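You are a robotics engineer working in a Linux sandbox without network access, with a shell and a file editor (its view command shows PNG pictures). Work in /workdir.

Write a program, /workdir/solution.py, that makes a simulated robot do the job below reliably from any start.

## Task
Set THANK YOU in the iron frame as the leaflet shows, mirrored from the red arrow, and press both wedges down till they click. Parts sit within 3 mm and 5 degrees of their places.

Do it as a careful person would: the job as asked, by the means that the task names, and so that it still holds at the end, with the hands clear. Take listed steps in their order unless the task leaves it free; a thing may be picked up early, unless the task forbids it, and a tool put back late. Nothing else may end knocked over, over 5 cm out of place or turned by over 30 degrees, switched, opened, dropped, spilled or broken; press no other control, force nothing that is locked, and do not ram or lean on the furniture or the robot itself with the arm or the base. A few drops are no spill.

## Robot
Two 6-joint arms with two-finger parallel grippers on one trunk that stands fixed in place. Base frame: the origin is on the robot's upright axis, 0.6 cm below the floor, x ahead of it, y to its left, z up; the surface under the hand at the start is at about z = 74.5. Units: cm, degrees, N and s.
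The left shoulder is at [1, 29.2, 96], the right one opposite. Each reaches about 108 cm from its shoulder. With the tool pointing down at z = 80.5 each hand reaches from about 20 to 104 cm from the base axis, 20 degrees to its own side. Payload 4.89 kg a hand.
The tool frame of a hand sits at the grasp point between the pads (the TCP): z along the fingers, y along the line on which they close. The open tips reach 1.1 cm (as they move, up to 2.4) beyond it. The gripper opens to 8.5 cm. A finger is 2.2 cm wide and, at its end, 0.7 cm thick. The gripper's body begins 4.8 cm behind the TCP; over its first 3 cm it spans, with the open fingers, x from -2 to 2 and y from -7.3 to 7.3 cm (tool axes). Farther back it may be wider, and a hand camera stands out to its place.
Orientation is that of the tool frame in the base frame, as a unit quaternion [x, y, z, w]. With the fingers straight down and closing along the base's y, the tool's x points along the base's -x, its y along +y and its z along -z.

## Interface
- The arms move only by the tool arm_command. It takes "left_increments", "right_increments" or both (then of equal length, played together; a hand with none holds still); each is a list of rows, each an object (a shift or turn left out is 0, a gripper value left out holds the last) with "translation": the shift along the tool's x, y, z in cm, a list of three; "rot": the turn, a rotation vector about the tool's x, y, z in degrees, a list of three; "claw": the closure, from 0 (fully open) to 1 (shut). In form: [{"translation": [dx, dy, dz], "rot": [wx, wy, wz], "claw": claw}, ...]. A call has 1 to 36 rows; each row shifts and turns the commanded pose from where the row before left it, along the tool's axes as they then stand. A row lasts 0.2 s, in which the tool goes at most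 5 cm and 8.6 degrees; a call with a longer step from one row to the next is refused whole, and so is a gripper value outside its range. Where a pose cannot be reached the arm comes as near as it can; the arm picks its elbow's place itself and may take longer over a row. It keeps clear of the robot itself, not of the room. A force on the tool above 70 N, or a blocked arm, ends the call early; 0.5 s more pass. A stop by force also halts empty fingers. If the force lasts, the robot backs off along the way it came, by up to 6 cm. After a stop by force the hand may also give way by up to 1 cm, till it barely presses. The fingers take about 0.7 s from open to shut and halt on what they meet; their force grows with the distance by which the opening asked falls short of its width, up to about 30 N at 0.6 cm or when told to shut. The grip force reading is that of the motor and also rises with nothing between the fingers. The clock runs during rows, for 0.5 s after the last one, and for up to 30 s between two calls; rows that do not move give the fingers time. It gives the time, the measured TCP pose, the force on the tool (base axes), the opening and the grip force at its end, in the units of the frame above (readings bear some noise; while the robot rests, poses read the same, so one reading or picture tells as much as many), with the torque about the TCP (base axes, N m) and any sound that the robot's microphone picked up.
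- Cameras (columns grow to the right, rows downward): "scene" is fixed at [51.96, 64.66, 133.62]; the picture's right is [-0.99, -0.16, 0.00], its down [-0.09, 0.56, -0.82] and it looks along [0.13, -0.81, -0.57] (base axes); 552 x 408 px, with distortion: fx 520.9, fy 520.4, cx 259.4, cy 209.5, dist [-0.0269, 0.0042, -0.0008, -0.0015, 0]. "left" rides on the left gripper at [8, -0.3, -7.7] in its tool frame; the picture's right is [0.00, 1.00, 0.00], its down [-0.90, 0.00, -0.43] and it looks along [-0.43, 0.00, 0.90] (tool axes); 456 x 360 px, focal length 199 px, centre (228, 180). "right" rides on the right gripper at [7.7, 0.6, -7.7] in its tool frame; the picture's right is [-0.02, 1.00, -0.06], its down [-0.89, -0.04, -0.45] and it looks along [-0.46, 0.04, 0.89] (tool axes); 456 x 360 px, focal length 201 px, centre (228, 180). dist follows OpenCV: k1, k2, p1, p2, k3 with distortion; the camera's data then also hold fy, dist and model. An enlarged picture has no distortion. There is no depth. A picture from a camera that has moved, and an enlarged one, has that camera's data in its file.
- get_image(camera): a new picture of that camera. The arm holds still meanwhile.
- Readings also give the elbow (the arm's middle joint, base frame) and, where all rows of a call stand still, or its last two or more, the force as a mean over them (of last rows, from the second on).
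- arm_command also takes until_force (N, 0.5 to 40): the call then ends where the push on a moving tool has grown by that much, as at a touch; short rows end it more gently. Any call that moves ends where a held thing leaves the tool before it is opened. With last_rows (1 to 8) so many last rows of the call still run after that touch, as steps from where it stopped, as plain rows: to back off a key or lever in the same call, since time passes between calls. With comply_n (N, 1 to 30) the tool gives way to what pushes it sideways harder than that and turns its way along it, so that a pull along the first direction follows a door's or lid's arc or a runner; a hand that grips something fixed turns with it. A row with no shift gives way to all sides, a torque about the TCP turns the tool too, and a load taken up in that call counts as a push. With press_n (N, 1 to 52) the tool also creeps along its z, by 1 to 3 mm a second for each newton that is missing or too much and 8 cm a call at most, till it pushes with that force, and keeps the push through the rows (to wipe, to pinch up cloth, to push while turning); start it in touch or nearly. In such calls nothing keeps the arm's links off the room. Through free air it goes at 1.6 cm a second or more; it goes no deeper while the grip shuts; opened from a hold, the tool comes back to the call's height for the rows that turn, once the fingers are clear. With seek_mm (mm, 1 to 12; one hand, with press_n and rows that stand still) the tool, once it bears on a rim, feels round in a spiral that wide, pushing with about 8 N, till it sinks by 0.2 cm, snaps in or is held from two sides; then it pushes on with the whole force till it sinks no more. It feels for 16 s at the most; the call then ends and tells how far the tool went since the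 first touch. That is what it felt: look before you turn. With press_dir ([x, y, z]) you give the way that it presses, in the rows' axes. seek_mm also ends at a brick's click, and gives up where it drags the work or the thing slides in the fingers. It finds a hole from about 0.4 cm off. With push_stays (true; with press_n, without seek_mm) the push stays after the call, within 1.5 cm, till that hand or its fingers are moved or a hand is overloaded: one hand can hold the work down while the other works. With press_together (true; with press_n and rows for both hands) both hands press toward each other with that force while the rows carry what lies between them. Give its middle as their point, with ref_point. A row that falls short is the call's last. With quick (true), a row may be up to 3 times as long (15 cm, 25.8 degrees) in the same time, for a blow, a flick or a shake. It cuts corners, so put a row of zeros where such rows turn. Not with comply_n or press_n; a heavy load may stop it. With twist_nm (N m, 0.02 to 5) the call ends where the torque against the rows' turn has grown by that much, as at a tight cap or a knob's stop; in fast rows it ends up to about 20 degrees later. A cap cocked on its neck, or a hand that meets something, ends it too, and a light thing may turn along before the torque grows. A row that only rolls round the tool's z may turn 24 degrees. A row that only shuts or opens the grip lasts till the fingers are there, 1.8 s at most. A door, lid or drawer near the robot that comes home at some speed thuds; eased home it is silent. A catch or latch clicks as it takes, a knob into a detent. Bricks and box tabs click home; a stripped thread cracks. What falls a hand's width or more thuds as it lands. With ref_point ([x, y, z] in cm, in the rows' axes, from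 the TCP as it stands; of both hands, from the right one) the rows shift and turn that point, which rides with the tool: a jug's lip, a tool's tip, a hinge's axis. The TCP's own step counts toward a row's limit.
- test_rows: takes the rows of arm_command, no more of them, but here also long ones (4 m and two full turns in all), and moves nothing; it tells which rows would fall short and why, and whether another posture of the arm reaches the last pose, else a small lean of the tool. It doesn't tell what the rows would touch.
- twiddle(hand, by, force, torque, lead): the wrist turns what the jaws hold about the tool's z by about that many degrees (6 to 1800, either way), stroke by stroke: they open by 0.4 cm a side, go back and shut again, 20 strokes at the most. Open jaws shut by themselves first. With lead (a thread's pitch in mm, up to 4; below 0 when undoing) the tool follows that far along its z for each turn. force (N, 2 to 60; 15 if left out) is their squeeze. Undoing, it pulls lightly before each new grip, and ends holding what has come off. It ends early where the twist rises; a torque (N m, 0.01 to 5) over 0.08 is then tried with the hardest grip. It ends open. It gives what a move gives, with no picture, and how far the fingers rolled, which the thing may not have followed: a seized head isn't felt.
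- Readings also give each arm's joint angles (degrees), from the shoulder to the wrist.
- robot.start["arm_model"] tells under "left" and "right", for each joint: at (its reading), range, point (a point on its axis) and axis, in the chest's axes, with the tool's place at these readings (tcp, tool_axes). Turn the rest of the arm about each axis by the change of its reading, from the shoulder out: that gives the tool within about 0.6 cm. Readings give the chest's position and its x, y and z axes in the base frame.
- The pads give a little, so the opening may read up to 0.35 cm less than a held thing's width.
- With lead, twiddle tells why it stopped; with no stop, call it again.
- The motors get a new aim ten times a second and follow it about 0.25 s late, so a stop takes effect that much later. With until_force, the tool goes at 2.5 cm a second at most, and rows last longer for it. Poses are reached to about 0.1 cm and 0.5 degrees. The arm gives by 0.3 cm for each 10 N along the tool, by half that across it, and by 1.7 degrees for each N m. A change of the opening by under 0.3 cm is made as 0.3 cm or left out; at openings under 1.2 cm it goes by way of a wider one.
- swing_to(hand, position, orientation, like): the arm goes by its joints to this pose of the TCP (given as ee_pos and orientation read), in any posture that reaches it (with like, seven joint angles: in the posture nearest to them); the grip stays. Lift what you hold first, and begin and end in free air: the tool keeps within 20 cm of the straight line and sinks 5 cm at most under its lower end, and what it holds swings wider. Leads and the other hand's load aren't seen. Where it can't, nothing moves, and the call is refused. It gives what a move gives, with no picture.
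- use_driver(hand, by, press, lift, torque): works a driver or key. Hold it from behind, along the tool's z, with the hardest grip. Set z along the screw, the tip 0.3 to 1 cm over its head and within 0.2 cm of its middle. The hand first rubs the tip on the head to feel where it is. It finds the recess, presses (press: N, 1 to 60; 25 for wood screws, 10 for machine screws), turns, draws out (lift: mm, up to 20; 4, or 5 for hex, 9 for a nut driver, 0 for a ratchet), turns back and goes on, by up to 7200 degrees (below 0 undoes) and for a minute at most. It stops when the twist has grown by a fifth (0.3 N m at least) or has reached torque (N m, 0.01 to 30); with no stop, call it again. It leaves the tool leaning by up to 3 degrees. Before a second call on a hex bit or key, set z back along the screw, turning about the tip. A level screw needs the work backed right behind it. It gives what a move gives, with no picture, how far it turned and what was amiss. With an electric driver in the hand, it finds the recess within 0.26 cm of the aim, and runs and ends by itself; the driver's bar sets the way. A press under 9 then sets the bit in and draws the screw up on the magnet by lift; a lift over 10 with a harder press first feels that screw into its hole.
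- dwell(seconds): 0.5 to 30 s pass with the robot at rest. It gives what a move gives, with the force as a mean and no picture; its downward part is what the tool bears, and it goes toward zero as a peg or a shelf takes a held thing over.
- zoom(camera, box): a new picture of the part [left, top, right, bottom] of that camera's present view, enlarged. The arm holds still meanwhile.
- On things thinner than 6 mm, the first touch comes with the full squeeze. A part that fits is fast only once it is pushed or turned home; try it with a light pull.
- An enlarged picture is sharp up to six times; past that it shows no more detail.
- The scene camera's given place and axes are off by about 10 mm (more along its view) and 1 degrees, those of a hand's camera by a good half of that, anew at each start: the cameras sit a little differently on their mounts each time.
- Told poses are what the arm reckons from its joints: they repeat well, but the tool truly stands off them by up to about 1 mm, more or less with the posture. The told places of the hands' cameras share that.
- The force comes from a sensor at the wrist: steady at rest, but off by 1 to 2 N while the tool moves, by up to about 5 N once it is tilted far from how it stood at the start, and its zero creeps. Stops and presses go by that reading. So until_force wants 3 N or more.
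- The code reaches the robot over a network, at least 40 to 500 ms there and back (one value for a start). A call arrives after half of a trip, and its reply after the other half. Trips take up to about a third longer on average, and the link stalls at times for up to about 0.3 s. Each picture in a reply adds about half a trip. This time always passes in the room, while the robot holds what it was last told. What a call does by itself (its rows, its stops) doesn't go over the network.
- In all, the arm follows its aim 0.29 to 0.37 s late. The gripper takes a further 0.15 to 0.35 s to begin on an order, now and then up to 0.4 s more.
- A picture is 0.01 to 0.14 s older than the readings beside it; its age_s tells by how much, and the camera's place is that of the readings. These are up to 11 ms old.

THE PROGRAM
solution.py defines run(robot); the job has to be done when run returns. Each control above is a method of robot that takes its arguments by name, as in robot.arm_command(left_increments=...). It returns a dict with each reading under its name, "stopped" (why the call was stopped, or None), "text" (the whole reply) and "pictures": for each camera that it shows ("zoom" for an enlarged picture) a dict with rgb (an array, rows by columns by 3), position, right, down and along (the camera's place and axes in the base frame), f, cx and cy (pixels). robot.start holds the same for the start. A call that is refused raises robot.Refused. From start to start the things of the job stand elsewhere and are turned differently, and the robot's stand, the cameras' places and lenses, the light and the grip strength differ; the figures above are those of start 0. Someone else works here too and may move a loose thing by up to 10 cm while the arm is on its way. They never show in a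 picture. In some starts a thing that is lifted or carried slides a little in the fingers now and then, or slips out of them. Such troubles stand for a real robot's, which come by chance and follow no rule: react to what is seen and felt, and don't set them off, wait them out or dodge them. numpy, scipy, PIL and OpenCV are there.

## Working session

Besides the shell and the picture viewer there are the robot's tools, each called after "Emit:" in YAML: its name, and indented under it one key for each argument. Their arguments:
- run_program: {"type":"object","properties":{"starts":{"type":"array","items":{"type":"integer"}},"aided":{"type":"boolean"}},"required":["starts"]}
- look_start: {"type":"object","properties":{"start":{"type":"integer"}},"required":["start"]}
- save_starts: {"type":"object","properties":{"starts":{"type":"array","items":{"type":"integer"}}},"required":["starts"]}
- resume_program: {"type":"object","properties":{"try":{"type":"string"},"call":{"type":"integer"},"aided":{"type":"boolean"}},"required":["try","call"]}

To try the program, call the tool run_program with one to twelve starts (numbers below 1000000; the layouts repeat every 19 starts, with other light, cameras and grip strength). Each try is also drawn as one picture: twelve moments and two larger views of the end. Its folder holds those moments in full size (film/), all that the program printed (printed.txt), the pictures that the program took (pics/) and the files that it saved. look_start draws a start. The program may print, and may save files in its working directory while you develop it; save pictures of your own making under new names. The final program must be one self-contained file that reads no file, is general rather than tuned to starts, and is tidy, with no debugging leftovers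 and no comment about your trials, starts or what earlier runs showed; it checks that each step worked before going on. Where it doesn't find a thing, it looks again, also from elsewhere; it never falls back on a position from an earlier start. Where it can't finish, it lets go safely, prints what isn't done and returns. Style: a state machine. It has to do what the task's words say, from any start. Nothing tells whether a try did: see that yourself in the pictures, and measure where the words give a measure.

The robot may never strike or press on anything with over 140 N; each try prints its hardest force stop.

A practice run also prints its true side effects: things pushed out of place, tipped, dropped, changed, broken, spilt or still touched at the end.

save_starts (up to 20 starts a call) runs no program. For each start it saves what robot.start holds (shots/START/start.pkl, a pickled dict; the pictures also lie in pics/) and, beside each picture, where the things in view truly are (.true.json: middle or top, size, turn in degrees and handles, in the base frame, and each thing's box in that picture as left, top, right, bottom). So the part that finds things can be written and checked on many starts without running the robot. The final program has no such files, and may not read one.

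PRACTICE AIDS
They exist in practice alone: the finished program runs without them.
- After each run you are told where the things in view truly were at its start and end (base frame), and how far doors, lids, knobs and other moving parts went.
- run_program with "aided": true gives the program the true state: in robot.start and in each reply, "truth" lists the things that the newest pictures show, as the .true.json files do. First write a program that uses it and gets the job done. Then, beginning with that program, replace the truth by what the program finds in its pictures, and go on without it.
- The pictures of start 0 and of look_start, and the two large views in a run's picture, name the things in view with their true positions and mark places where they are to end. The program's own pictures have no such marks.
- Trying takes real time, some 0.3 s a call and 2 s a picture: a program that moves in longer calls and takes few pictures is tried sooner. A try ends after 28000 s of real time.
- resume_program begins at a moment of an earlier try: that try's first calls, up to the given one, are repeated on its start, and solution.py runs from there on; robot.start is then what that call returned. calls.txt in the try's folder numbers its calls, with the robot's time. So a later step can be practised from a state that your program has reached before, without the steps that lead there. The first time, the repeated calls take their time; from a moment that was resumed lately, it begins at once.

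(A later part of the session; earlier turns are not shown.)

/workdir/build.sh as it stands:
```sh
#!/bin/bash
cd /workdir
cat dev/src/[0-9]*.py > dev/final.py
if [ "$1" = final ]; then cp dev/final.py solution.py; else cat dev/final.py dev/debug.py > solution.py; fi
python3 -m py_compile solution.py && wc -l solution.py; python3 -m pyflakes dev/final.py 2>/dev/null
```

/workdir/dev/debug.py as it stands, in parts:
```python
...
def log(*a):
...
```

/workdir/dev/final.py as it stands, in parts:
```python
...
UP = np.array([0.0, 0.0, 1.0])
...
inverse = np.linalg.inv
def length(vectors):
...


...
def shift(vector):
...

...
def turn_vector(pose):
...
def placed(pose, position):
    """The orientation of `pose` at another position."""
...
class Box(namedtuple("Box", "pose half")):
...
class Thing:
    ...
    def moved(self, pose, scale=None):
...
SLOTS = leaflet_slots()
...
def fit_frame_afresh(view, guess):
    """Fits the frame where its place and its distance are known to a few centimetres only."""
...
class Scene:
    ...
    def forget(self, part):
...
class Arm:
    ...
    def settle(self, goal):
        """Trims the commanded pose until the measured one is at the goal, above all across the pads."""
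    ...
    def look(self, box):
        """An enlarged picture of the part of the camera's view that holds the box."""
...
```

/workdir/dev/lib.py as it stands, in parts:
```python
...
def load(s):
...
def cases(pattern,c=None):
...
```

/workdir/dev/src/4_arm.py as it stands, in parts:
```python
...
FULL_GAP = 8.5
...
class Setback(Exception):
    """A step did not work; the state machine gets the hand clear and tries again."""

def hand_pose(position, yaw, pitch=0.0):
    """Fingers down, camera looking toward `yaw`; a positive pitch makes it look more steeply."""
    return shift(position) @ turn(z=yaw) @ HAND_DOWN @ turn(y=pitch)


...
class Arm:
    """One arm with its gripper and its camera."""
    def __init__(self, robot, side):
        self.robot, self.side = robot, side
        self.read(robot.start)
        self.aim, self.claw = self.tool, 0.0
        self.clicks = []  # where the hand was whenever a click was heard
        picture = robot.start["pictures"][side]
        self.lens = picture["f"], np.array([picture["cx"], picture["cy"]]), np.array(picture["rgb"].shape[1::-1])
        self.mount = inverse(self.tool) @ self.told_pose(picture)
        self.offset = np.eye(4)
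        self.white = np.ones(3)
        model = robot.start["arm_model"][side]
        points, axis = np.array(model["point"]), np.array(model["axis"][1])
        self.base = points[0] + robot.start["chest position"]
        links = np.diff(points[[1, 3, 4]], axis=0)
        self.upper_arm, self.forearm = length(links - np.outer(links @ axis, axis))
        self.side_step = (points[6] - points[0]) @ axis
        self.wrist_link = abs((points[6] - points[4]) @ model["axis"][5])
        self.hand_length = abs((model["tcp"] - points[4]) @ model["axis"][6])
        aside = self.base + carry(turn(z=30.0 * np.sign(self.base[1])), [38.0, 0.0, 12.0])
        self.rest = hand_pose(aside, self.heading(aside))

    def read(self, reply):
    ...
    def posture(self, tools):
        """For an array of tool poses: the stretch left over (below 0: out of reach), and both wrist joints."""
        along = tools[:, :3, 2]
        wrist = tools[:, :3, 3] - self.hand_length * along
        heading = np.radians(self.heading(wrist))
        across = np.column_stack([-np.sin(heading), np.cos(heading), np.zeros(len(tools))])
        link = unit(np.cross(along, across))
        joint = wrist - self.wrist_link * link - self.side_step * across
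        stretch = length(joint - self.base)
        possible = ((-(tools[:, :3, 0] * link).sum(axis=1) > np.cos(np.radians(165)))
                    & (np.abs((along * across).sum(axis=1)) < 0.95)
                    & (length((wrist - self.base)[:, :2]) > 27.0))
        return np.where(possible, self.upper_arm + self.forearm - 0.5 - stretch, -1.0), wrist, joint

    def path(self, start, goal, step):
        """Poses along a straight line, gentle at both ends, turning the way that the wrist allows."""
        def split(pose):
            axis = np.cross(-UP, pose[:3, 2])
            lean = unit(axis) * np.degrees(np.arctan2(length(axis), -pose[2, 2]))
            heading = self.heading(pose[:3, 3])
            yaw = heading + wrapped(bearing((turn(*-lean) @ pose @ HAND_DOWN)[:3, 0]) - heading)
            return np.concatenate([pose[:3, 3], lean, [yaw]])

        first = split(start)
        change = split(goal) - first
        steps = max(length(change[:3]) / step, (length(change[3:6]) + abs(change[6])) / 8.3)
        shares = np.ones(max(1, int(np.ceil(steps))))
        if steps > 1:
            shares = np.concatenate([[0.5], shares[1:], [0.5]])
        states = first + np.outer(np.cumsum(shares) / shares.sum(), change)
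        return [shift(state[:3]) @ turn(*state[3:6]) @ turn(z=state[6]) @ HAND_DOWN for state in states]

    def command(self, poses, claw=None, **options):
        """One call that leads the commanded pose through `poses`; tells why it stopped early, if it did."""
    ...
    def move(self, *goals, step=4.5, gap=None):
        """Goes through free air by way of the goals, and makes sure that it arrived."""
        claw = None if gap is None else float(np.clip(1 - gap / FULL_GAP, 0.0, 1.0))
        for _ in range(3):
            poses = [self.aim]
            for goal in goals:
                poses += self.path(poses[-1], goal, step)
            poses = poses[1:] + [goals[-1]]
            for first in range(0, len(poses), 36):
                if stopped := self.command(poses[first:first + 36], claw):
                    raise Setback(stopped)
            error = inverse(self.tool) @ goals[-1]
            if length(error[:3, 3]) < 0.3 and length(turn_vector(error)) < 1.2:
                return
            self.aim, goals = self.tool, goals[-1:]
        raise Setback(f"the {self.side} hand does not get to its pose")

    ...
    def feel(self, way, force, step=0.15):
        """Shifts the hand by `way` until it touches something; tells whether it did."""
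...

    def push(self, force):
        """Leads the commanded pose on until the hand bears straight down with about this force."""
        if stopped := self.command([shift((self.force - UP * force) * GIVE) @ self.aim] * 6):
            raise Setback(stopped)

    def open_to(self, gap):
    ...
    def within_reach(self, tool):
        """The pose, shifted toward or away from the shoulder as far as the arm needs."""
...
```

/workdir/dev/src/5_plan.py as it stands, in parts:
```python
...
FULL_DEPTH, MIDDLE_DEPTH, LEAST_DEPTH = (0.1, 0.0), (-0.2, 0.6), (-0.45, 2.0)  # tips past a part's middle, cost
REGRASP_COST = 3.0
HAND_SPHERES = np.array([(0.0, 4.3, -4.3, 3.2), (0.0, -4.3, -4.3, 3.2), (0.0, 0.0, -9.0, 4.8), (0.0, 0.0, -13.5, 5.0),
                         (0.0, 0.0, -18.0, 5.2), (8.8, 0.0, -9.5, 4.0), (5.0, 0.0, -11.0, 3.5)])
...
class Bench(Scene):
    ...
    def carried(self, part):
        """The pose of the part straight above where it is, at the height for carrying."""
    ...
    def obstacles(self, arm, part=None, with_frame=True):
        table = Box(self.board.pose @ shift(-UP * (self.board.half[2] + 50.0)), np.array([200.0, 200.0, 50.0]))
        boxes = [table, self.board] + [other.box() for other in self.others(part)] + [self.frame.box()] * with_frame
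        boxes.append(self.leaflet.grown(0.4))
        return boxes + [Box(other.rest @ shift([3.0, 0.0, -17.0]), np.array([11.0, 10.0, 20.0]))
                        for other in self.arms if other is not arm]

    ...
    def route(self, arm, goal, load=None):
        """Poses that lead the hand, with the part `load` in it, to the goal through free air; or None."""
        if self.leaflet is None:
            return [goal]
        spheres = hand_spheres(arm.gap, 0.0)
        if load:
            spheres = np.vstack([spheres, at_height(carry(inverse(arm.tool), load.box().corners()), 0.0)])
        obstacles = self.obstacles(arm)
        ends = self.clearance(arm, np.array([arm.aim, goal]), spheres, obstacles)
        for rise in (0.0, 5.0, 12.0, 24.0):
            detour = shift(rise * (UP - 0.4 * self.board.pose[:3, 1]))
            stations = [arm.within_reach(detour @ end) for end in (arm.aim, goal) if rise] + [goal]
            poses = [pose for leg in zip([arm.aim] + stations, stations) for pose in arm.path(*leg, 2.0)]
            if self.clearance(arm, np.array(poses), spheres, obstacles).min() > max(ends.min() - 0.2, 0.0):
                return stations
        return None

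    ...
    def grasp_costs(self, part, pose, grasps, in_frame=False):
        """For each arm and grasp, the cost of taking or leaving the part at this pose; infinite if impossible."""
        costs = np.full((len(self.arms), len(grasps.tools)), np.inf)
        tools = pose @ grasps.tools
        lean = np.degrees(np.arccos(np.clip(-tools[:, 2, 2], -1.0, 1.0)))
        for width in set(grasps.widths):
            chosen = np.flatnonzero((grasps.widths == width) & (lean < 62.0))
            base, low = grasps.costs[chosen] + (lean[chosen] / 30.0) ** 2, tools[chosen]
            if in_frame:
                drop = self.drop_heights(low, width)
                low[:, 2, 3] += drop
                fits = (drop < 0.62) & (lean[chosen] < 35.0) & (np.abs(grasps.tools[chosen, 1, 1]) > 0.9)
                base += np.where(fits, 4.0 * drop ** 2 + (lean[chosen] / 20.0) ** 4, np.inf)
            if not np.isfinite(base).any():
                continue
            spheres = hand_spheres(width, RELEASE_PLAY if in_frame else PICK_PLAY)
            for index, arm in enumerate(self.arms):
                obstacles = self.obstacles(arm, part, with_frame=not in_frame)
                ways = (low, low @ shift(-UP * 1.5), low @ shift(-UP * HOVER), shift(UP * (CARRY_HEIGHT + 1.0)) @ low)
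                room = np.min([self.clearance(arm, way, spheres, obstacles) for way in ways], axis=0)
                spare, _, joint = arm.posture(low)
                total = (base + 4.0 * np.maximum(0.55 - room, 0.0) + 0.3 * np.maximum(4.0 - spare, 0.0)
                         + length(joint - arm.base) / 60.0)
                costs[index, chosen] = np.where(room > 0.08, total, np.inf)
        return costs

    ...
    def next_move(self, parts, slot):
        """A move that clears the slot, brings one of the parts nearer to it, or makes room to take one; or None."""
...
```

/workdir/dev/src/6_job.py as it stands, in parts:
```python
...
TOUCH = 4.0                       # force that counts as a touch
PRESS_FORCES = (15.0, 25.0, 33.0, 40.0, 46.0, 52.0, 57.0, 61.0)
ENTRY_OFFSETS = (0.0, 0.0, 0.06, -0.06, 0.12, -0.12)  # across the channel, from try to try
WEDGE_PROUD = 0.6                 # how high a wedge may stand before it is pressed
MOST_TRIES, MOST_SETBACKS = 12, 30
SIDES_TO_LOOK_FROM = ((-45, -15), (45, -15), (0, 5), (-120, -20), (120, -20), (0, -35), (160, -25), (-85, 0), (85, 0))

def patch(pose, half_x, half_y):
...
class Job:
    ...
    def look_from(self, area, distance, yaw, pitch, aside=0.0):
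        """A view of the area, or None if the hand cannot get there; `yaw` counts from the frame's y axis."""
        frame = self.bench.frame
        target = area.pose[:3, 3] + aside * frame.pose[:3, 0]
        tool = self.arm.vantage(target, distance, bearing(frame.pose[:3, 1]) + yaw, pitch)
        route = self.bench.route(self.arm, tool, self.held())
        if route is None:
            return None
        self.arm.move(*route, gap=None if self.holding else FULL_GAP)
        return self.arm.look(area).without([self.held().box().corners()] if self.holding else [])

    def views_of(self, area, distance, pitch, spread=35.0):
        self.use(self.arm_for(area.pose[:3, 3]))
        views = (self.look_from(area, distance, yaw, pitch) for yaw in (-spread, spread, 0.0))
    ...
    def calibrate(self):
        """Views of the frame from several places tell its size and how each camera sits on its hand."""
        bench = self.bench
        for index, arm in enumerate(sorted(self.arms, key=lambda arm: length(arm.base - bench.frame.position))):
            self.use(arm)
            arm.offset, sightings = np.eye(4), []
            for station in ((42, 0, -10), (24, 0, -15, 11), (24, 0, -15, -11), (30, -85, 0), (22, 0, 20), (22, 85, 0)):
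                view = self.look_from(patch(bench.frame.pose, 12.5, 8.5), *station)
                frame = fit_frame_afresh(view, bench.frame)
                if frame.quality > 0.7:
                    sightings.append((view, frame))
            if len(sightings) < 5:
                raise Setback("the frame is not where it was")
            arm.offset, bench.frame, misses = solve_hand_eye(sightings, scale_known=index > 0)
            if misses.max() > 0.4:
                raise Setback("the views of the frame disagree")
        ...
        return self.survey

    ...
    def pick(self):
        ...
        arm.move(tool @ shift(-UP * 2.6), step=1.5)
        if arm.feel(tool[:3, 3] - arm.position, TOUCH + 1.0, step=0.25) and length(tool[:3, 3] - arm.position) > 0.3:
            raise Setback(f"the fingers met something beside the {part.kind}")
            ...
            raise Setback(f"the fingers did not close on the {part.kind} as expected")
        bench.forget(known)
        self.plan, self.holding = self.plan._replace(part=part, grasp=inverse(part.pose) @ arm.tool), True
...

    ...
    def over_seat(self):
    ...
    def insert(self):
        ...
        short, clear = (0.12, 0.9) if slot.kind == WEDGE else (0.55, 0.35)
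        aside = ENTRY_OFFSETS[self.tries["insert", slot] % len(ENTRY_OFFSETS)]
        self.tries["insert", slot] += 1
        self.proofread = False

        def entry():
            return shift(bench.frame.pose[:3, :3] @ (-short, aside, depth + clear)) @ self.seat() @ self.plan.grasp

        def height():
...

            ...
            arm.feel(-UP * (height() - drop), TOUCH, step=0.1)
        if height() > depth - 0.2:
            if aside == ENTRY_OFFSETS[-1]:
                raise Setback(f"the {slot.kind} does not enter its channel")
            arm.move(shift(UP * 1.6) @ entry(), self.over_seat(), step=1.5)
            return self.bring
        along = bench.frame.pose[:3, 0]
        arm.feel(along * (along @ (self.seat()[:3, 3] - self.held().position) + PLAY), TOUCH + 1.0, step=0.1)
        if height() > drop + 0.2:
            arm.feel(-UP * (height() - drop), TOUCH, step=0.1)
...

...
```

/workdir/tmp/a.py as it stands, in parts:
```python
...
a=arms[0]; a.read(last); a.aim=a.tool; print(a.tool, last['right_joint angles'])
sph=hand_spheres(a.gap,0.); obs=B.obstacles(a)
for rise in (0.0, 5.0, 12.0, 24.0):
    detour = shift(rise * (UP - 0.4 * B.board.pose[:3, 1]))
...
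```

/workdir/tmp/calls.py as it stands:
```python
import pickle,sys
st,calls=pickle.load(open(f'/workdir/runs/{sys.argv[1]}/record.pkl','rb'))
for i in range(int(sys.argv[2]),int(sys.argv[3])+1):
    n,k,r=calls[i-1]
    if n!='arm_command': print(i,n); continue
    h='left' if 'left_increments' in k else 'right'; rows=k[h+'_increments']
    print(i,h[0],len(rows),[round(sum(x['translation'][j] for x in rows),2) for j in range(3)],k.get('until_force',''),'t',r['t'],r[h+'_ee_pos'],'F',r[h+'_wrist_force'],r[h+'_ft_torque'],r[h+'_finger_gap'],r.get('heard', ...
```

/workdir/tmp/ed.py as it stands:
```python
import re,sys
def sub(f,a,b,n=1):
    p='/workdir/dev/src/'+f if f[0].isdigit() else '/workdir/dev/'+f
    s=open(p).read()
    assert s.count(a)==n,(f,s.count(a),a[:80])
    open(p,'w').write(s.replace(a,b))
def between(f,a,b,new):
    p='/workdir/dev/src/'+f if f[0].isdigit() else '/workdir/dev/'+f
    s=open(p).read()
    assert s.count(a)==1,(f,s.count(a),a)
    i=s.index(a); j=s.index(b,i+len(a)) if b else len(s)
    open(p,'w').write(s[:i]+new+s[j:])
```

```bash
cd /workdir && cat > tmp/e.py <<'E'
exec(open('/workdir/tmp/ed.py').read())
sub('4_arm.py','''

def hand_pose(''','''

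class OutOfReach(Setback):
    """The hand fell short of a pose in free air."""


def hand_pose(''')
sub('4_arm.py','''        self.clicks = []  # where the hand was whenever a click was heard
''','''        self.clicks = []    # where the hand was whenever a click was heard
        self.failures = []  # tool poses that did not work, each with the radius within which it warns
''')
sub('4_arm.py','''        """For an array of tool poses: the stretch left over (below 0: out of reach), and both wrist joints."""''',
'''        """For an array of tool poses: the reach to spare (below 0: out of reach), and both wrist joints."""''')
between('4_arm.py','''        stretch = length(joint - self.base)''','''    def path(''','''        spare = np.minimum(self.upper_arm + self.forearm - 0.5 - length(joint - self.base),
                           length((wrist - self.base)[:, :2]) - 26.0)
        possible = ((-(tools[:, :3, 0] * link).sum(axis=1) > np.cos(np.radians(165)))
                    & (np.abs((along * across).sum(axis=1)) < 0.95))
        return np.where(possible, spare, -1.0), wrist, joint

    def resting_bulk(self):
        """Boxes round the shoulder and the hand while the arm rests."""
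        return [Box(placed(self.rest, self.base), np.array([14.0, 24.0, 50.0])),
                Box(self.rest @ shift([3.0, 0.0, -17.0]), np.array([11.0, 10.0, 20.0]))]

    def failures_near(self, tools):
        """For an array of tool poses: how often about the same pose did not work."""
        return sum((length(tools[:, :3, 3] - pose[:3, 3]) < radius)
                   & (length(tools[:, :3, :3] - pose[:3, :3]).max(axis=1) < 0.35) for pose, radius in self.failures)

''')
sub('4_arm.py','''        raise Setback(f"the {self.side} hand does not get to its pose")''','''        self.failures.append((goals[-1], 7.0))
        raise OutOfReach(f"the {self.side} hand does not get to its pose")''')
sub('5_plan.py','''        return boxes + [Box(other.rest @ shift([3.0, 0.0, -17.0]), np.array([11.0, 10.0, 20.0]))
                        for other in self.arms if other is not arm]''','''        return boxes + [box for other in self.arms if other is not arm for box in other.resting_bulk()]''')
between('5_plan.py','''        for rise in (0.0, 5.0, 12.0, 24.0):''','''            poses = [pose for leg''','''
        def detour(rise):
            away = shift(rise * (UP - 0.4 * self.board.pose[:3, 1]))
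            poses = [away @ arm.aim] + arm.path(away @ arm.aim, away @ goal, 3.0)[::-4][::-1]
            return [arm.within_reach(pose) for pose in poses] + [goal]

        for stations in itertools.chain([[goal]], map(detour, (5.0, 12.0, 24.0))):
''')
sub('5_plan.py','''                         + length(joint - arm.base) / 60.0)''','''                         + length(joint - arm.base) / 60.0 + FAILURE_COST * arm.failures_near(low))''')
sub('5_plan.py','''REGRASP_COST = 3.0
''','''REGRASP_COST, FAILURE_COST = 3.0, 4.0
''')
sub('6_job.py','''        self.arm.move(*route, gap=None if self.holding else FULL_GAP)
''','''        try:
            self.arm.move(*route, gap=None if self.holding else FULL_GAP)
        except OutOfReach:
            return None
''')
between('6_job.py','''            for station in ((42, 0''','''                frame = fit_frame_afresh(view, bench''','''            area = patch(bench.frame.pose, 12.5, 8.5)
            for view in filter(None, (self.look_from(area, *station) for station in CALIBRATION_STATIONS)):
''')
sub('6_job.py','''SIDES_TO_LOOK_FROM = ''','''CALIBRATION_STATIONS = ((42, 0, -10), (24, 0, -15, 11), (24, 0, -15, -11), (30, -85, 0), (22, 0, 20), (22, 85, 0))
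SIDES_TO_LOOK_FROM = ''')
between('6_job.py','''        if arm.feel(tool[:3, 3] - arm.position, TOUCH + 1.0''','''        bench.forget(known)''','''        touched = arm.feel(tool[:3, 3] - arm.position, TOUCH + 1.0, step=0.25)
        if not touched or length(tool[:3, 3] - arm.position) < 0.3:
            arm.open_to(0.0)
        if abs(arm.gap - width) > 0.35:
            arm.failures.append((tool, 1.5))
            raise Setback(f"the fingers did not get hold of the {part.kind}")
''')
E
python3 tmp/e.py && ./build.sh && cat > tmp/plan.py <<'E'
exec(open('/workdir/dev/lib.py').read())
for d in sorted(glob.glob('/workdir/runs/'+sys.argv[1])):
    run=d.split('/')[-1]
    st,calls=pickle.load(open(d+'/record.pkl','rb'))
    class R: start=st
    arms=[Arm(R,k) for k in('right','left')]
    B=next(c for c in cases(run) if c.by=='pick').S; B.arms=arms
    t0=time.time(); o=[]
    for slot in SLOTS:
        for n in range(5):
            p=B.next_move([q for q in B.loose if q.kind==slot.kind],slot)
            if p is None: o.append(slot.kind+':NONE'); break
            T=p.part.pose@p.grasp; lean=np.degrees(np.arccos(min(1,-T[2,2])))
            p.arm.tool=p.arm.aim=B.carried(p.part)@p.grasp; p.arm.gap=p.width; B.forget(p.part)
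            r=B.route(p.arm,B.carried(p.part.moved(p.goal))@p.grasp,p.part.moved(B.carried(p.part)))
            o.append(f"{p.part.kind[:2]}{'' if p.slot else '*'}:{p.arm.side[0]}{p.cost:.1f}"+(f"/{lean:.0f}" if lean>3 else '')+('' if r and len(r)==1 else f' R{r and len(r)}'))
            if p.slot: B.filled.append(slot); break
            B.loose.append(p.part.moved(p.goal))
    print(run,' '.join(o),round(time.time()-t0))
E
python3 tmp/plan.py '01[34]_start*'; cat >> tmp/a.py <<'E'
r=B.route(a,a.rest); print(r and len(r))
E
python3 tmp/a.py | tail -1
```

```text
1792 solution.py
7Traceback (most recent call last):
  File "/workdir/tmp/plan.py", line 2, in <module>
    W=pickle.load(open(sys.argv[1],'rb'))
                  ~~~~^^^^^^^^^^^^^^^^^^
FileNotFoundError: [Errno 2] No such file or directory: '01[34]_start*'
```

```bash
cd /workdir && cat > tmp/margins.py <<'E'
import sys,glob,re,collections,numpy as np
np.set_printoptions(precision=3,suppress=True,linewidth=200)
M=collections.defaultdict(list)
for f in sorted(glob.glob(f'/workdir/runs/{sys.argv[1]}/log.txt')):
    run=f.split('/')[-2]; state='';prev=''; kind=''; retry=[]
    for l in open(f):
        w=l.replace('[',' ').replace(']',' ').split()
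        if l[0]=='[':
            prev,state=state,w[0]
            if state=='pick': kind=w[5]
            if state=='bring' and prev=='insert': retry.append(kind+w[1])
            last=l
        elif w[0]=='mismatch': M['mm '+state].append((float(w[3]),run,w[2],w[7]))
        elif w[0]=='frame': M['-frameq '+state].append((-float(w[2]),run,w[-1]))
        elif w[0]=='handeye': M['handeye'].append((max(map(float,w[12:])),run))
        elif w[0]=='seated' and w[2]=='True':
            for k,v in zip('xyz',w[3:6]): M['seat '+k+' '+state].append((abs(float(v)),run,w[1]))
        elif w[0]=='recognise' and state=='survey' and float(w[3])<.3: M['recog'].append((float(w[3]),run,w[2],w[-1]))
    print(run,'retries',retry,last.strip())
for k in sorted(M):
    v=sorted(M[k],reverse=True); print(k,len(v),'med %.3f'%v[len(v)//2][0],' | '.join(' '.join(map(str,x)).replace('_start','s') for x in v[:4]))
E
python3 tmp/margins.py '014*'
```

```text
014_start0 retries ['A#167', 'wedge#401'] [finish] #425 t=860 pic=131 cpu=91
014_start1 retries ['T#122'] [finish] #375 t=843 pic=116 cpu=41
014_start10 retries [] [finish] #339 t=658 pic=111 cpu=38
014_start2 retries ['H#151', 'K#219', 'K#232', 'K#244'] [finish] #424 t=899 pic=128 cpu=56
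014_start3 retries ['A#160', 'A#173', 'A#182', 'O#296'] [finish] #429 t=809 pic=127 cpu=51
014_start5 retries ['wedge#306'] [finish] #610 t=1431 pic=222 cpu=133
014_start6 retries ['O#296', 'U#329', 'U#341', 'U#350', 'U#361', 'U#374'] [finish] #477 t=943 pic=155 cpu=89
014_start8 retries ['O#309'] [finish] #473 t=1012 pic=147 cpu=74
-frameq bring 106 med -0.884 -0.669 014s3 122 | -0.723 014s3 107 | -0.737 014s3 102 | -0.751 014s6 132
-frameq insert 106 med -0.894 -0.693 014s6 130 | -0.745 014s6 133 | -0.787 014s6 127 | -0.802 014s3 54
-frameq inspect 15 med -0.932 -0.795 014s3 127 | -0.888 014s1 116 | -0.889 014s8 133 | -0.898 014s6 155
-frameq press 15 med -0.890 -0.769 014s0 120 | -0.799 014s2 118 | -0.801 014s3 117 | -0.854 014s2 126
-frameq recover 12 med -0.987 -0.882 014s6 58 | -0.937 014s0 96 | -0.961 014s8 70 | -0.975 014s8 120
-frameq survey 8 med -0.966 -0.884 014s1 24 | -0.893 014s6 24 | -0.912 014s3 24 | -0.918 014s2 24
handeye 16 med 0.190 0.33 014s1 | 0.24 014s5 | 0.24 014s2 | 0.23 014s8
mm bring 147 med 0.040 0.698 014s6 K 98 | 0.56 014s6 K 98 | 0.553 014s6 K 98 | 0.171 014s6 H 83
mm check_seat 87 med 0.044 0.108 014s6 wedge 152 | 0.106 014s10 wedge 102 | 0.073 014s6 K 101 | 0.073 014s2 U 105
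mm inspect 298 med 0.094 0.17 014s3 wedge 127 | 0.164 014s3 wedge 127 | 0.163 014s10 wedge 111 | 0.16 014s0 H 131
mm pick 98 med 0.044 0.973 014s6 H 56 | 0.09 014s10 wedge 98 | 0.085 014s8 wedge 134 | 0.085 014s0 wedge 121
mm set_down 44 med 0.171 0.794 014s8 T 52 | 0.482 014s8 T 52 | 0.465 014s8 T 52 | 0.451 014s8 T 52
recog 112 med 0.047 0.155 014s2 L 48 | 0.155 014s2 L 48 | 0.146 014s2 L 50 | 0.143 014s0 wedge 29
seat x check_seat 87 med 0.030 0.16 014s8 U | 0.15 014s10 wedge | 0.13 014s6 U | 0.12 014s5 K
seat x inspect 149 med 0.050 0.15 014s3 sprig | 0.14 014s6 sprig | 0.14 014s0 sprig | 0.12 014s0 K
seat y check_seat 87 med 0.020 0.08 014s10 T | 0.06 014s5 wedge | 0.06 014s5 Y | 0.06 014s1 Y
seat y inspect 149 med 0.030 0.09 014s3 T | 0.09 014s10 T | 0.09 014s10 N | 0.09 014s10 N
seat z check_seat 87 med 0.020 0.05 014s8 Y | 0.05 014s8 A | 0.05 014s5 A | 0.05 014s3 A
seat z inspect 149 med 0.050 0.09 014s3 U | 0.08 014s8 A | 0.08 014s6 N | 0.08 014s3 U
```

```bash
cd /workdir && sed -i 's/2>\/dev\/null$/2>\/dev\/null; true/' build.sh; cat > tmp/plan.py <<'E'
exec(open('/workdir/dev/lib.py').read())
for d in sorted(glob.glob('/workdir/runs/'+sys.argv[1])):
    run=d.split('/')[-1]
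    st,calls=pickle.load(open(d+'/record.pkl','rb'))
    class R: start=st
    arms=[Arm(R,k) for k in('right','left')]
    B=next(c for c in cases(run) if c.by=='pick').S; B.arms=arms
    t0=time.time(); o=[]
    for slot in SLOTS:
        for n in range(5):
            p=B.next_move([q for q in B.loose if q.kind==slot.kind],slot)
            if p is None: o.append(slot.kind+':NONE'); break
            T=p.part.pose@p.grasp; lean=np.degrees(np.arccos(min(1,-T[2,2])))
            p.arm.tool=p.arm.aim=B.carried(p.part)@p.grasp; p.arm.gap=p.width; B.forget(p.part)
            r=B.route(p.arm,B.carried(p.part.moved(p.goal))@p.grasp,p.part.moved(B.carried(p.part)))
            o.append(f"{p.part.kind[:2]}{'' if p.slot else '*'}:{p.arm.side[0]}{p.cost:.1f}"+(f"/{lean:.0f}" if lean>3 else '')+('' if r and len(r)==1 else f' R{r and len(r)}'))
            if p.slot: B.filled.append(slot); break
            B.loose.append(p.part.moved(p.goal))
    print(run,' '.join(o),round(time.time()-t0))
E
python3 tmp/plan.py '01[34]_start*'
```

```text
013_start12 T:r2.2 H:r3.2 A:r3.4 N:r2.1 K:r2.6 Y:r2.5 O:r4.8 U:r4.8/12 sp:r2.8/15 we:r4.1 we*:r22.2 we*:r16.2/30 we:r3.7 9
013_start4 T:r2.1 H:l2.8 A:r2.9 N:l2.4 K:r5.5/11 Y*:l8.5 Y:l3.0 O:r2.9 U:l4.9 sp:l2.7 we:l4.0 we*:r22.2 we*:r16.7/30 we:l3.9 10
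013_start7 T:r2.4 H:l3.0 A:l2.5 N:l2.2/13 K:r4.4/6 Y:l2.3 O:r2.1 U:l3.0/14 sp:l2.1 we:r3.9 we:l3.9 2
013_start9 T:r2.1 H:r2.5 A:l2.3 N:l2.3/17 K:l2.7 Y:l3.1/27 O:r3.1 U:l3.7 sp:l2.8/13 we:l4.1 we:r4.3 3
014_start0 T:r2.0 H:l2.8 A:r2.3 N:l2.3 K:r3.1 Y:r2.1 O*:r7.3 O:r2.0 U:r2.8 sp:r2.3 we:r3.6 we:r3.9 6
014_start1 T:r2.5 H:l2.8 A:r4.1 N:l3.9/13 K:l2.9 Y:r3.1 O:l2.3 U:r3.1 sp:l2.1 we*:r9.2 we:l4.0 we:r4.3 7
014_start10 T:l3.0 H:l2.6 A:l2.6/17 N:l2.2 K:l2.7 Y:l2.7 O:r3.3 U:l3.0 sp:l2.4 we:l4.1 we:r4.4 3
014_start2 T:r2.1 H:l3.0/15 A:l2.7 N:r2.2 K:l2.5 Y:r2.2 O:r3.6/19 U:l3.3/20 sp:l2.4 we:l3.7 we*:r9.5/12 we:l3.7 6
014_start3 T:l5.2/14 H:l3.2/22 A:r3.3/13 N*:l7.0 N:l2.3 K:r3.2/16 Y:l2.7 O:r3.1 U:l3.8/16 sp:l2.7 we:r4.1 we*:l8.8/11 we:l3.6 7
014_start5 T:r1.3 H:r1.8 A:r2.1 N:r1.7 K:r2.4 Y:r1.8 O:r2.1 U:r2.7 sp:r2.5 we:r3.0 we*:r18.9 we*:r14.9/30 we:r2.9 9
014_start6 T:r3.1 H:l2.8/20 A:l2.4 N:l2.2/16 K:l2.6 Y:l2.3 O:l2.5 U:l3.1 sp:l2.4 we:l4.1 we:r4.6 2
014_start8 T*:l7.6 T:r2.3 H:r2.9 A:r2.6 N:r2.2 K:r3.0 Y:r2.5 O:l2.8 U*:l11.2/20 U:r3.2 sp:l2.7 we:r4.3 we:r4.5/15 5
```

```bash
cd /workdir && awk '/^\[pick\].* U /{p=1} p{print} /^\[check_seat/{if(p){getline;print;getline;print;exit}}' runs/014_start6/log.txt | cut -c1-140; python3 tmp/calls.py 014_start6 322 328
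```

```text
[pick] #310 t=662 pic=114 cpu=83 U left 3.077 slot [81.   22.11 75.24] [-0.45  0.    2.17] [0. 0. 0.]
    mismatch rate U 0.078 q 0.758 pic 115 in frame [-10.98  11.49  -0.55]
    feel False way 2.68 went 2.62 F [0.  0.3 1.5] 
[bring] #316 t=673 pic=115 cpu=84
    mismatch measure_grasp U 0.070 q 0.674 pic 116 in frame [10.75 -2.83  4.23]
    mismatch measure_grasp U 0.048 q 0.774 pic 116 in frame [10.77 -2.83  4.2 ]
    grasp change [-0.01 -0.07  0.06] [-0.    0.33 -0.1 ] gap 3.48/3.48
    frame q 0.838 moved [ 0.04  0.02 -0.03] -0.097 pic 117
[insert] #319 t=676 pic=117 cpu=84
    feel False way 1.60 went 1.66 F [0.1 0.4 1. ] [-0.56  0.05  1.39]
    frame q 0.865 moved [ 0.01 -0.02 -0.01] 0.075 pic 118
    settle 5 [0.02 0.06 0.07] [-0.07 -0.41 -0.18]
    feel True way 1.14 went 0.24 F [-0.1  0.2  1.5] [-0.53  0.07  1.07]
[bring] #329 t=690 pic=118 cpu=84
    mismatch measure_grasp U 0.047 q 0.764 pic 119 in frame [10.71 -2.79  4.33]
    grasp change [-0.   -0.02  0.  ] [-0.   -0.    0.02] gap 3.48/3.48
    frame q 0.830 moved [-0.02  0.03  0.02] -0.061 pic 120
[insert] #332 t=692 pic=120 cpu=84
    feel False way 1.60 went 1.57 F [0.2 1.2 2.7] [-0.54  0.06  1.41]
    frame q 0.816 moved [ 0.   -0.01 -0.01] 0.058 pic 121
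    settle 4 [ 0.05  0.   -0.03] [-0.21  0.14 -0.09]
    feel True way 1.24 went 0.08 F [-0.8  0.1  0.7] [-0.54 -0.02  1.36]
[bring] #341 t=704 pic=121 cpu=84
    mismatch measure_grasp U 0.143 q 0.474 pic 122 in frame [10.7  -2.74  4.04]
    mismatch measure_grasp U 0.057 q 0.729 pic 122 in frame [10.76 -2.75  3.96]
    mismatch measure_grasp U 0.055 q 0.765 pic 122 in frame [10.76 -2.75  3.96]
    grasp change [ 0.03 -0.01  0.31] [-0.01  2.83  0.2 ] gap 3.48/3.48
    frame q 0.869 moved [-0.    0.01 -0.01] -0.070 pic 123
[insert] #344 t=706 pic=123 cpu=84
    feel False way 1.60 went 1.59 F [0.3 0.4 0.9] [-0.5   0.1   1.38]
    frame q 0.830 moved [ 0.06 -0.04  0.01] -0.019 pic 124
    settle 1 [-0.04 -0.01  0.02] [-0.1   0.22  0.02]
    feel True way 1.36 went 0.37 F [-0.2  0.   1.2] [-0.56  0.02  0.99]
[bring] #350 t=716 pic=124 cpu=84
    mismatch measure_grasp U 0.056 q 0.741 pic 125 in frame [10.79 -2.72  4.26]
    mismatch measure_grasp U 0.057 q 0.778 pic 125 in frame [10.8  -2.72  4.26]
    grasp change [-0.01  0.    0.01] [-0.   -0.    0.01] gap 3.48/3.48
    frame q 0.799 moved [-0.04  0.04  0.01] 0.049 pic 126
[insert] #353 t=717 pic=126 cpu=85
    feel False way 1.60 went 1.61 F [0.3 0.7 1.1] [-0.53 -0.    1.41]
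    frame q 0.787 moved [-0.01 -0.04 -0.  ] 0.018 pic 127
    settle 3 [-0.1  -0.   -0.04] [-0.1   0.21  0.1 ]
    feel True way 1.42 went 0.24 F [-0.1  0.7  0.8] [-0.52  0.03  1.2 ]
[bring] #361 t=729 pic=127 cpu=85
    mismatch measure_grasp U 0.120 q 0.482 pic 128 in frame [10.66 -2.73  4.15]
    mismatch measure_grasp U 0.057 q 0.776 pic 128 in frame [10.7  -2.74  4.09]
    grasp change [0.05 0.   0.25] [-0.    2.24  0.02] gap 3.48/3.48
    frame q 0.824 moved [-0.01  0.03 -0.  ] -0.066 pic 129
[insert] #364 t=731 pic=129 cpu=85
    feel False way 1.60 went 1.50 F [ 0.6 -0.4  1.8] [-0.53  0.15  1.53]
    frame q 0.693 moved [-0.01 -0.02  0.01] 0.192 pic 130
    settle 5 [-0.04  0.02 -0.14] [-0.21 -0.26  0.07]
    feel True way 1.52 went 0.00 F [0.2 0.3 2.8] [-0.53  0.14  1.51]
[bring] #374 t=744 pic=130 cpu=85
    mismatch measure_grasp U 0.145 q 0.483 pic 131 in frame [10.7  -2.69  3.9 ]
    mismatch measure_grasp U 0.046 q 0.785 pic 131 in frame [10.76 -2.72  3.81]
    grasp change [ 0.07 -0.02  0.39] [-0.    3.77  0.01] gap 3.48/3.48
    frame q 0.751 moved [ 0.02  0.02 -0.  ] -0.209 pic 132
[insert] #377 t=746 pic=132 cpu=85
    feel False way 1.60 went 1.57 F [0.2 0.9 1. ] [-0.44  0.    1.32]
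    frame q 0.745 moved [ 0.02 -0.02 -0.  ] 0.218 pic 133
    settle 2 [ 0.01 -0.01  0.06] [ 0.16 -0.04  0.04]
    feel False way 1.32 went 1.22 F [0.6 0.4 1.2] [-0.62 -0.1   0.1 ]
    feel False way 0.65 went 0.62 F [1.4 2.6 1.1] [-0.01 -0.11  0.08]
[check_seat] #386 t=763 pic=133 cpu=85
    mismatch rate U 0.064 q 0.803 pic 134 in frame [ 0.55 -2.86  0.01]
    seated U True [-0.13 -0.04  0.01] [-0.    0.   -0.02]
322 zoom
323 l 2 [0.02, -0.1, 0.02]  t 681.6 [69.17, 8.74, 79.49] F [0.2, 0.6, 1.0] [-0.07, 0.02, 0.0] 3.48  
324 l 2 [-0.03, 0.06, 0.03]  t 682.8 [69.22, 8.67, 79.47] F [0.3, 1.1, 0.6] [-0.14, 0.05, -0.01] 3.48  
325 l 2 [0.05, 0.02, 0.01]  t 684.0 [69.29, 8.74, 79.48] F [-0.1, 0.7, 0.9] [-0.1, -0.04, -0.02] 3.48  
326 l 2 [-0.01, -0.06, 0.02]  t 685.2 [69.15, 8.74, 79.47] F [0.3, 0.7, 1.0] [-0.09, 0.04, 0.0] 3.48  
327 l 2 [-0.03, 0.08, 0.01]  t 686.4 [69.29, 8.75, 79.39] F [0.5, -0.1, 0.5] [0.03, 0.07, -0.01] 3.48  
328 l 12 [0.01, -0.0, 1.14] 4.0 t 688.2 [69.3, 8.73, 79.15] F [-0.1, 0.2, 1.5] [-0.04, 0.01, -0.01] 3.48  stopped in row 6 (
```

```bash
cd /workdir && cat > tmp/ins.py <<'E'
import sys,glob,re
for f in sorted(glob.glob(f'/workdir/runs/{sys.argv[1]}/log.txt')):
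    run=f.split('/')[-2]; o={}; L=[l.replace('[',' ').replace(']',' ').split() for l in open(f)]
    for i,w in enumerate(L):
        if w[0]=='pick': key=w[6][0]+('F' if abs(float(w[-1]))>90 else '0'); kind=w[5][:2]
        if w[0]=='settle':
            x=L[i+1]; y,z=float(x[-2]),float(x[-1])
            y2=float(L[i+2][-2]) if z<.8 else None
            o.setdefault(key,[]).append(f"{kind}{y*100:+.0f}"+('X' if z>.8 else ''))
    print(run,' | '.join(k+': '+' '.join(v) for k,v in sorted(o.items())))
E
python3 tmp/ins.py '01[34]*'
```

```text
013_start12 r0: T+0 H+3 A+8X A+1 N-2 Y-0 O+9 sp+3 we+1 | rF: K+2 U+0 we+3
013_start4 l0: H+3 Y-1 U+4 sp-2 we+4 we+4 | lF: N+3X N-7 | r0: T+4 A+0 K+2 O+3
013_start7 l0: H-1 A-2 N+1 Y+4X Y-0 U-3 | lF: sp+10 we+2X | r0: T+1 O-7 we+4X we+7 | rF: K+6
013_start9 l0: A-0 N+1 we+1 | lF: K+1 Y+4 U+4 sp+2 | r0: T+5 H-2 | rF: O+1
014_start0 l0: H+4 N+4 | r0: T-2 A+3X A-4 K+0 Y+1 O-4 U+4 sp-2 we+4 we-1X we+1
014_start1 l0: H+7 N+4 K+4 O+1 sp-1 we+4 | r0: T+3X T+3 A-1 Y+3 we+3 | rF: U-3
014_start10 l0: T-4 H+2 A+1 N+2 K+2 Y+3 sp+2 we+3 | lF: U+3 | r0: O-1 | rF: we+1
014_start2 l0: A-3 K+2X K+1X K+9X K-4 U-6 sp-2 we-2 | lF: H-3X H+2 we-2 | r0: T+4 N-2 Y+3 O-4
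014_start3 l0: T-0 H-1 Y-1 U-1 sp+1 we+2 | lF: N-2 | r0: K+0 | rF: A-2X A+6X A+8X A-4 O+10X O-2 we-3
014_start5 r0: T+3 H-4 A-0 N+3 O-2 U+2 sp-3 we+3X we+0 | rF: K+2 Y+1
014_start6 l0: H-3 A-3 N-3 K-2 Y+2 O-2X O+2 U+7X U-2X U+2X U+3X U+14X U-10 sp-2 | lF: we-0 | r0: T-4 we-2
014_start8 l0: O+5X O-1 sp+3 | r0: T+7 H+4 N-3 K-1 Y-4 U-3 we+2 we-1 | rF: A+1
```

```bash
cd /workdir && sed -n 326,330p runs/014_start6/calls.txt | cut -c1-120; cp dev/final.py solution.py; cat >> solution.py <<'E'

def run(robot):
    np.set_printoptions(precision=2, suppress=True)
    a = Arm(robot, "left")
    P = a.tool.copy()
    def rel(): return (inverse(P) @ a.tool)[:3, 3]
    orig = robot.arm_command
    for y in (0.0, -0.3, 0.08, -0.38):
        a.move(shift(UP * 0.6) @ P @ shift([0, y, 0]), step=1.0)
        a.settle(shift(UP * 0.4) @ P @ shift([0, y, 0]))
        t = a.feel(-UP * 1.2, 4.0, step=0.1)
        print("y", y, "touch", t, rel(), a.force)
        r = robot.arm_command(left_increments=[{}] * 2, press_n=6, seek_mm=3)
        a.read(r); a.aim = a.tool
        print("  seek", r["t"], rel(), turn_vector(inverse(P) @ a.tool), a.force, r["stopped"], [l for l in r["text"].split("\n") if not l.startswith(("left_", "right_", "chest", "t:", "left joints"))])
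        a.look(patch(shift(a.position), 6, 6))
        a.move(shift(UP * 1.5) @ a.aim, step=0.5)
E
```

```text
326 685.2 s arm_command
327 686.4 s arm_command
328 688.2 s arm_command
329 690.0 s arm_command
330 691.8 s arm_command
```

Emit:
resume_program:
  try: "014_start6"
  call: 328

```text
start 6: the program crashed; ended at 688 s after 0 calls; force stops 0; side effects: type u is still touched; picture: runs/015_start6/film.png
truly, at the start (base frame, cm): letter t block middle [83.6, -26.4, 74.7], turned 38.0 degrees; letter h block middle [50.4, 35.5, 75.3], turned -114.0 degrees; letter a block middle [62.5, 36.3, 75.4], turned 73.0 degrees; letter n block middle [52.8, 22.1, 75.2], turned 61.0 degrees; letter k block middle [58.5, 14.3, 75.4], turned -10.0 degrees; letter y block middle [55.2, 26.5, 75.4], turned -126.0 degrees; letter o block middle [61.4, -1.0, 75.4], turned 107.0 degrees; letter u block middle [81.0, 22.2, 75.4], turned -39.0 degrees; sprig block middle [60.1, 7.2, 75.4], turned 139.0 degrees; brass wedge middle [68.5, -14.3, 75.3], turned 26.0 degrees; brass wedge middle [86.1, -2.8, 75.3], turned -153.0 degrees; letter e block middle [75.3, -6.0, 75.4], turned -80.0 degrees; iron type frame middle [72.0, 9.0, 75.1], turned -78.0 degrees; letter l block middle [76.4, 25.7, 75.5], turned -73.0 degrees; green project board middle [71.6, 8.9, 73.9], turned -78.0 degrees
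truly, at the end (base frame, cm): letter t block middle [76.3, 2.6, 75.9], turned -78.0 degrees; letter h block middle [75.8, 5.2, 75.9], turned 102.0 degrees; letter a block middle [75.1, 8.2, 75.9], turned -78.0 degrees; letter n block middle [74.5, 11.4, 76.0], turned -78.0 degrees; letter k block middle [73.8, 14.5, 76.0], turned -79.0 degrees; letter y block middle [70.8, 1.5, 75.9], turned -78.0 degrees; letter o block middle [70.2, 4.5, 75.9], turned 102.0 degrees; letter u block middle [69.4, 8.2, 77.1], turned -78.0 degrees; sprig block middle [60.1, 7.2, 75.4], turned 139.0 degrees; brass wedge middle [68.5, -14.3, 75.3], turned 26.0 degrees; brass wedge middle [86.1, -2.8, 75.3], turned -153.0 degrees; iron type frame middle [72.1, 9.0, 75.1], turned -78.0 degrees; green project board middle [71.6, 8.9, 73.9], turned -78.0 degrees; letter e block middle [75.3, -6.0, 75.4], turned -80.0 degrees; letter l block middle [76.4, 25.7, 75.5], turned -73.0 degrees; greeting leaflet middle [99.3, 15.6, 86.7], turned -79.0 degrees
Traceback (most recent call last):
  File "solution.py", line 1711, in run
    a = Arm(robot, "left")
  File "solution.py", line 833, in __init__
    picture = robot.start["pictures"][side]
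              ~~~~~~~~~~~~~~~~~~~~~~~^^^^^^
KeyError: 'left'
```

```bash
cd /workdir && sed -i 's|^    a = Arm(robot, "left")|    robot.start["pictures"].update(robot.get_image(camera="left")["pictures"]); a = Arm(robot, "left")|' solution.py
```

```text
(no output)
```

Emit:
resume_program:
  try: "014_start6"
  call: 328

```text
start 6: the program ran to its end; ended at 753 s after 29 calls; force stops 0; side effects: type u is still touched; picture: runs/016_start6/film.png
truly, at the start (base frame, cm): letter t block middle [83.6, -26.4, 74.7], turned 38.0 degrees; letter h block middle [50.4, 35.5, 75.3], turned -114.0 degrees; letter a block middle [62.5, 36.3, 75.4], turned 73.0 degrees; letter n block middle [52.8, 22.1, 75.2], turned 61.0 degrees; letter k block middle [58.5, 14.3, 75.4], turned -10.0 degrees; letter y block middle [55.2, 26.5, 75.4], turned -126.0 degrees; letter o block middle [61.4, -1.0, 75.4], turned 107.0 degrees; letter u block middle [81.0, 22.2, 75.4], turned -39.0 degrees; sprig block middle [60.1, 7.2, 75.4], turned 139.0 degrees; brass wedge middle [68.5, -14.3, 75.3], turned 26.0 degrees; brass wedge middle [86.1, -2.8, 75.3], turned -153.0 degrees; letter e block middle [75.3, -6.0, 75.4], turned -80.0 degrees; iron type frame middle [72.0, 9.0, 75.1], turned -78.0 degrees; letter l block middle [76.4, 25.7, 75.5], turned -73.0 degrees; green project board middle [71.6, 8.9, 73.9], turned -78.0 degrees
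truly, at the end (base frame, cm): letter t block middle [76.3, 2.6, 75.9], turned -78.0 degrees; letter h block middle [75.8, 5.2, 75.9], turned 102.0 degrees; letter a block middle [75.1, 8.2, 75.9], turned -78.0 degrees; letter n block middle [74.5, 11.4, 76.0], turned -78.0 degrees; letter k block middle [73.7, 14.5, 76.0], turned -79.0 degrees; letter y block middle [70.8, 1.5, 75.9], turned -78.0 degrees; letter o block middle [70.2, 4.5, 75.9], turned 102.0 degrees; letter u block middle [69.3, 8.2, 77.7], turned -78.0 degrees; sprig block middle [60.1, 7.2, 75.4], turned 139.0 degrees; brass wedge middle [68.5, -14.3, 75.3], turned 26.0 degrees; iron type frame middle [72.0, 9.0, 75.1], turned -78.0 degrees; green project board middle [71.6, 8.9, 73.9], turned -78.0 degrees; letter e block middle [75.3, -6.0, 75.4], turned -80.0 degrees; letter l block middle [76.4, 25.7, 75.5], turned -73.0 degrees; greeting leaflet middle [99.3, 15.6, 86.7], turned -79.0 degrees
y 0.0 touch True [-0.02 -0.07  0.07] [-0.3  0.5  0.8]
  seek 711.1 [ 0.14 -0.16  0.81] [ 0.36  0.45 -0.  ] [ 2.6 -0.2  0.2] None ['the left tool went since the first touch: [-0.13, 0.18, 0.1]']
y -0.3 touch True [-0.04 -0.29 -0.02] [0.6 0.4 1.3]
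  seek 725.8 [-0.08 -0.16  0.94] [ 0.29  0.36 -0.09] [0.8 0.8 1.8] stopped in row 2 (left hand): it sank and bears again, or is held from two sides; the commanded pose is now the measured one ['the left tool went since the first touch: [0.14, -0.04, -0.95]', 'stopped in row 2 (left hand): it sank and bears again, or is held from two sides; the commanded pose is now the measured one']
y 0.08 touch True [ 0.02  0.08 -0.05] [0.2 0.4 1.7]
  seek 738.7 [-0.09 -0.16  0.92] [ 0.25  0.68 -0.  ] [0.9 0.9 1.7] stopped in row 2 (left hand): it sank and bears again, or is held from two sides; the commanded pose is now the measured one ['the left tool went since the first touch: [-0.21, -0.13, -0.96]', 'stopped in row 2 (left hand): it sank and bears again, or is held from two sides; the commanded pose is now the measured one']
y -0.38 touch True [-0.02 -0.36 -0.04] [0.6 0.8 0.7]
  seek 750.8 [-0.02 -0.2   0.89] [-0.79 -0.25  0.08] [1.3 1.1 2.2] stopped in row 2 (left hand): it sank and bears again, or is held from two sides; the commanded pose is now the measured one ['the left tool went since the first touch: [0.16, 0.04, -0.91]', 'stopped in row 2 (left hand): it sank and bears again, or is held from two sides; the commanded pose is now the measured one']
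```

```bash
cd /workdir && cat > tmp/e.py <<'E'
exec(open('/workdir/tmp/ed.py').read())
sub('4_arm.py','''    def push(self, force):''','''    def seek(self, force):
        """Bears down on a rim and feels round on it for the opening."""
        self.command([self.aim] * 2, press_n=force, seek_mm=3, press_dir=(-self.aim[2, :3]).round(4).tolist())
        self.aim = self.tool

    def push(self, force):''')
sub('6_job.py','''ENTRY_OFFSETS = (0.0, 0.0, 0.06, -0.06, 0.12, -0.12)  # across the channel, from try to try
''','')
sub('6_job.py','''        aside = ENTRY_OFFSETS[self.tries["insert", slot] % len(ENTRY_OFFSETS)]
        self.tries["insert", slot] += 1
''','')
sub('6_job.py','(-short, aside, depth + clear)','(-short, 0.0, depth + clear)')
between('6_job.py','''        if height() > depth - 0.2:
''','''            arm.move(shift(UP * 1.6) @ entry(), self.over_seat()''','''            if height() > depth - 0.2:
                arm.seek(TOUCH + 2.0)
                arm.move(shift(UP * max(drop - height(), 0.05)) @ arm.aim)
        if height() > depth - 0.2:
            self.tries["insert", slot] += 1
            if self.tries["insert", slot] % 3 == 0:
                raise Setback(f"the {slot.kind} does not enter its channel")
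''')
E
python3 tmp/e.py && ./build.sh && cp dev/final.py dev/versions/v017.py && grep -n "def insert" -A36 dev/src/6_job.py
```

```text
1798 solution.py
339:    def insert(self):
340-        """Lowers the part into its channel, short of its neighbour, and slides it up to that."""
341-        bench, arm, slot = self.bench, self.arm, self.plan.slot
342-        depth = CHANNEL_DEPTH * bench.frame.scale
343-        short, clear = (0.12, 0.9) if slot.kind == WEDGE else (0.55, 0.35)
344-        self.proofread = False
345-
346-        def entry():
347-            return shift(bench.frame.pose[:3, :3] @ (-short, 0.0, depth + clear)) @ self.seat() @ self.plan.grasp
348-
349-        def height():
350-            return self.held().position[2] - bench.frame.position[2]
351-
352-        arm.move(self.over_seat(), shift(UP * 1.6) @ entry())
353-        drop = bench.drop_heights((self.seat() @ self.plan.grasp)[None], self.plan.width)[0]
354-        if not arm.feel(-UP * 1.6, 2 * TOUCH, step=0.4):
355-            self.track_frame([arm.look(Box(self.held().pose, np.array([5.0, 5.0, 1.3])))], search=False)
356-            arm.settle(entry())
357-            arm.feel(-UP * (height() - drop), TOUCH, step=0.1)
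358-            if height() > depth - 0.2:
359-                arm.seek(TOUCH + 2.0)
360-                arm.move(shift(UP * max(drop - height(), 0.05)) @ arm.aim)
361-        if height() > depth - 0.2:
362-            self.tries["insert", slot] += 1
363-            if self.tries["insert", slot] % 3 == 0:
364-                raise Setback(f"the {slot.kind} does not enter its channel")
365-            arm.move(shift(UP * 1.6) @ entry(), self.over_seat(), step=1.5)
366-            return self.bring
367-        along = bench.frame.pose[:3, 0]
368-        arm.feel(along * (along @ (self.seat()[:3, 3] - self.held().position) + PLAY), TOUCH + 1.0, step=0.1)
369-        if height() > drop + 0.2:
370-            arm.feel(-UP * (height() - drop), TOUCH, step=0.1)
371-        self.let_go(RELEASE_PLAY)
372-        return self.check_seat
373-
374-    def check_seat(self):
375-        bench, slot = self.bench, self.plan.slot
```

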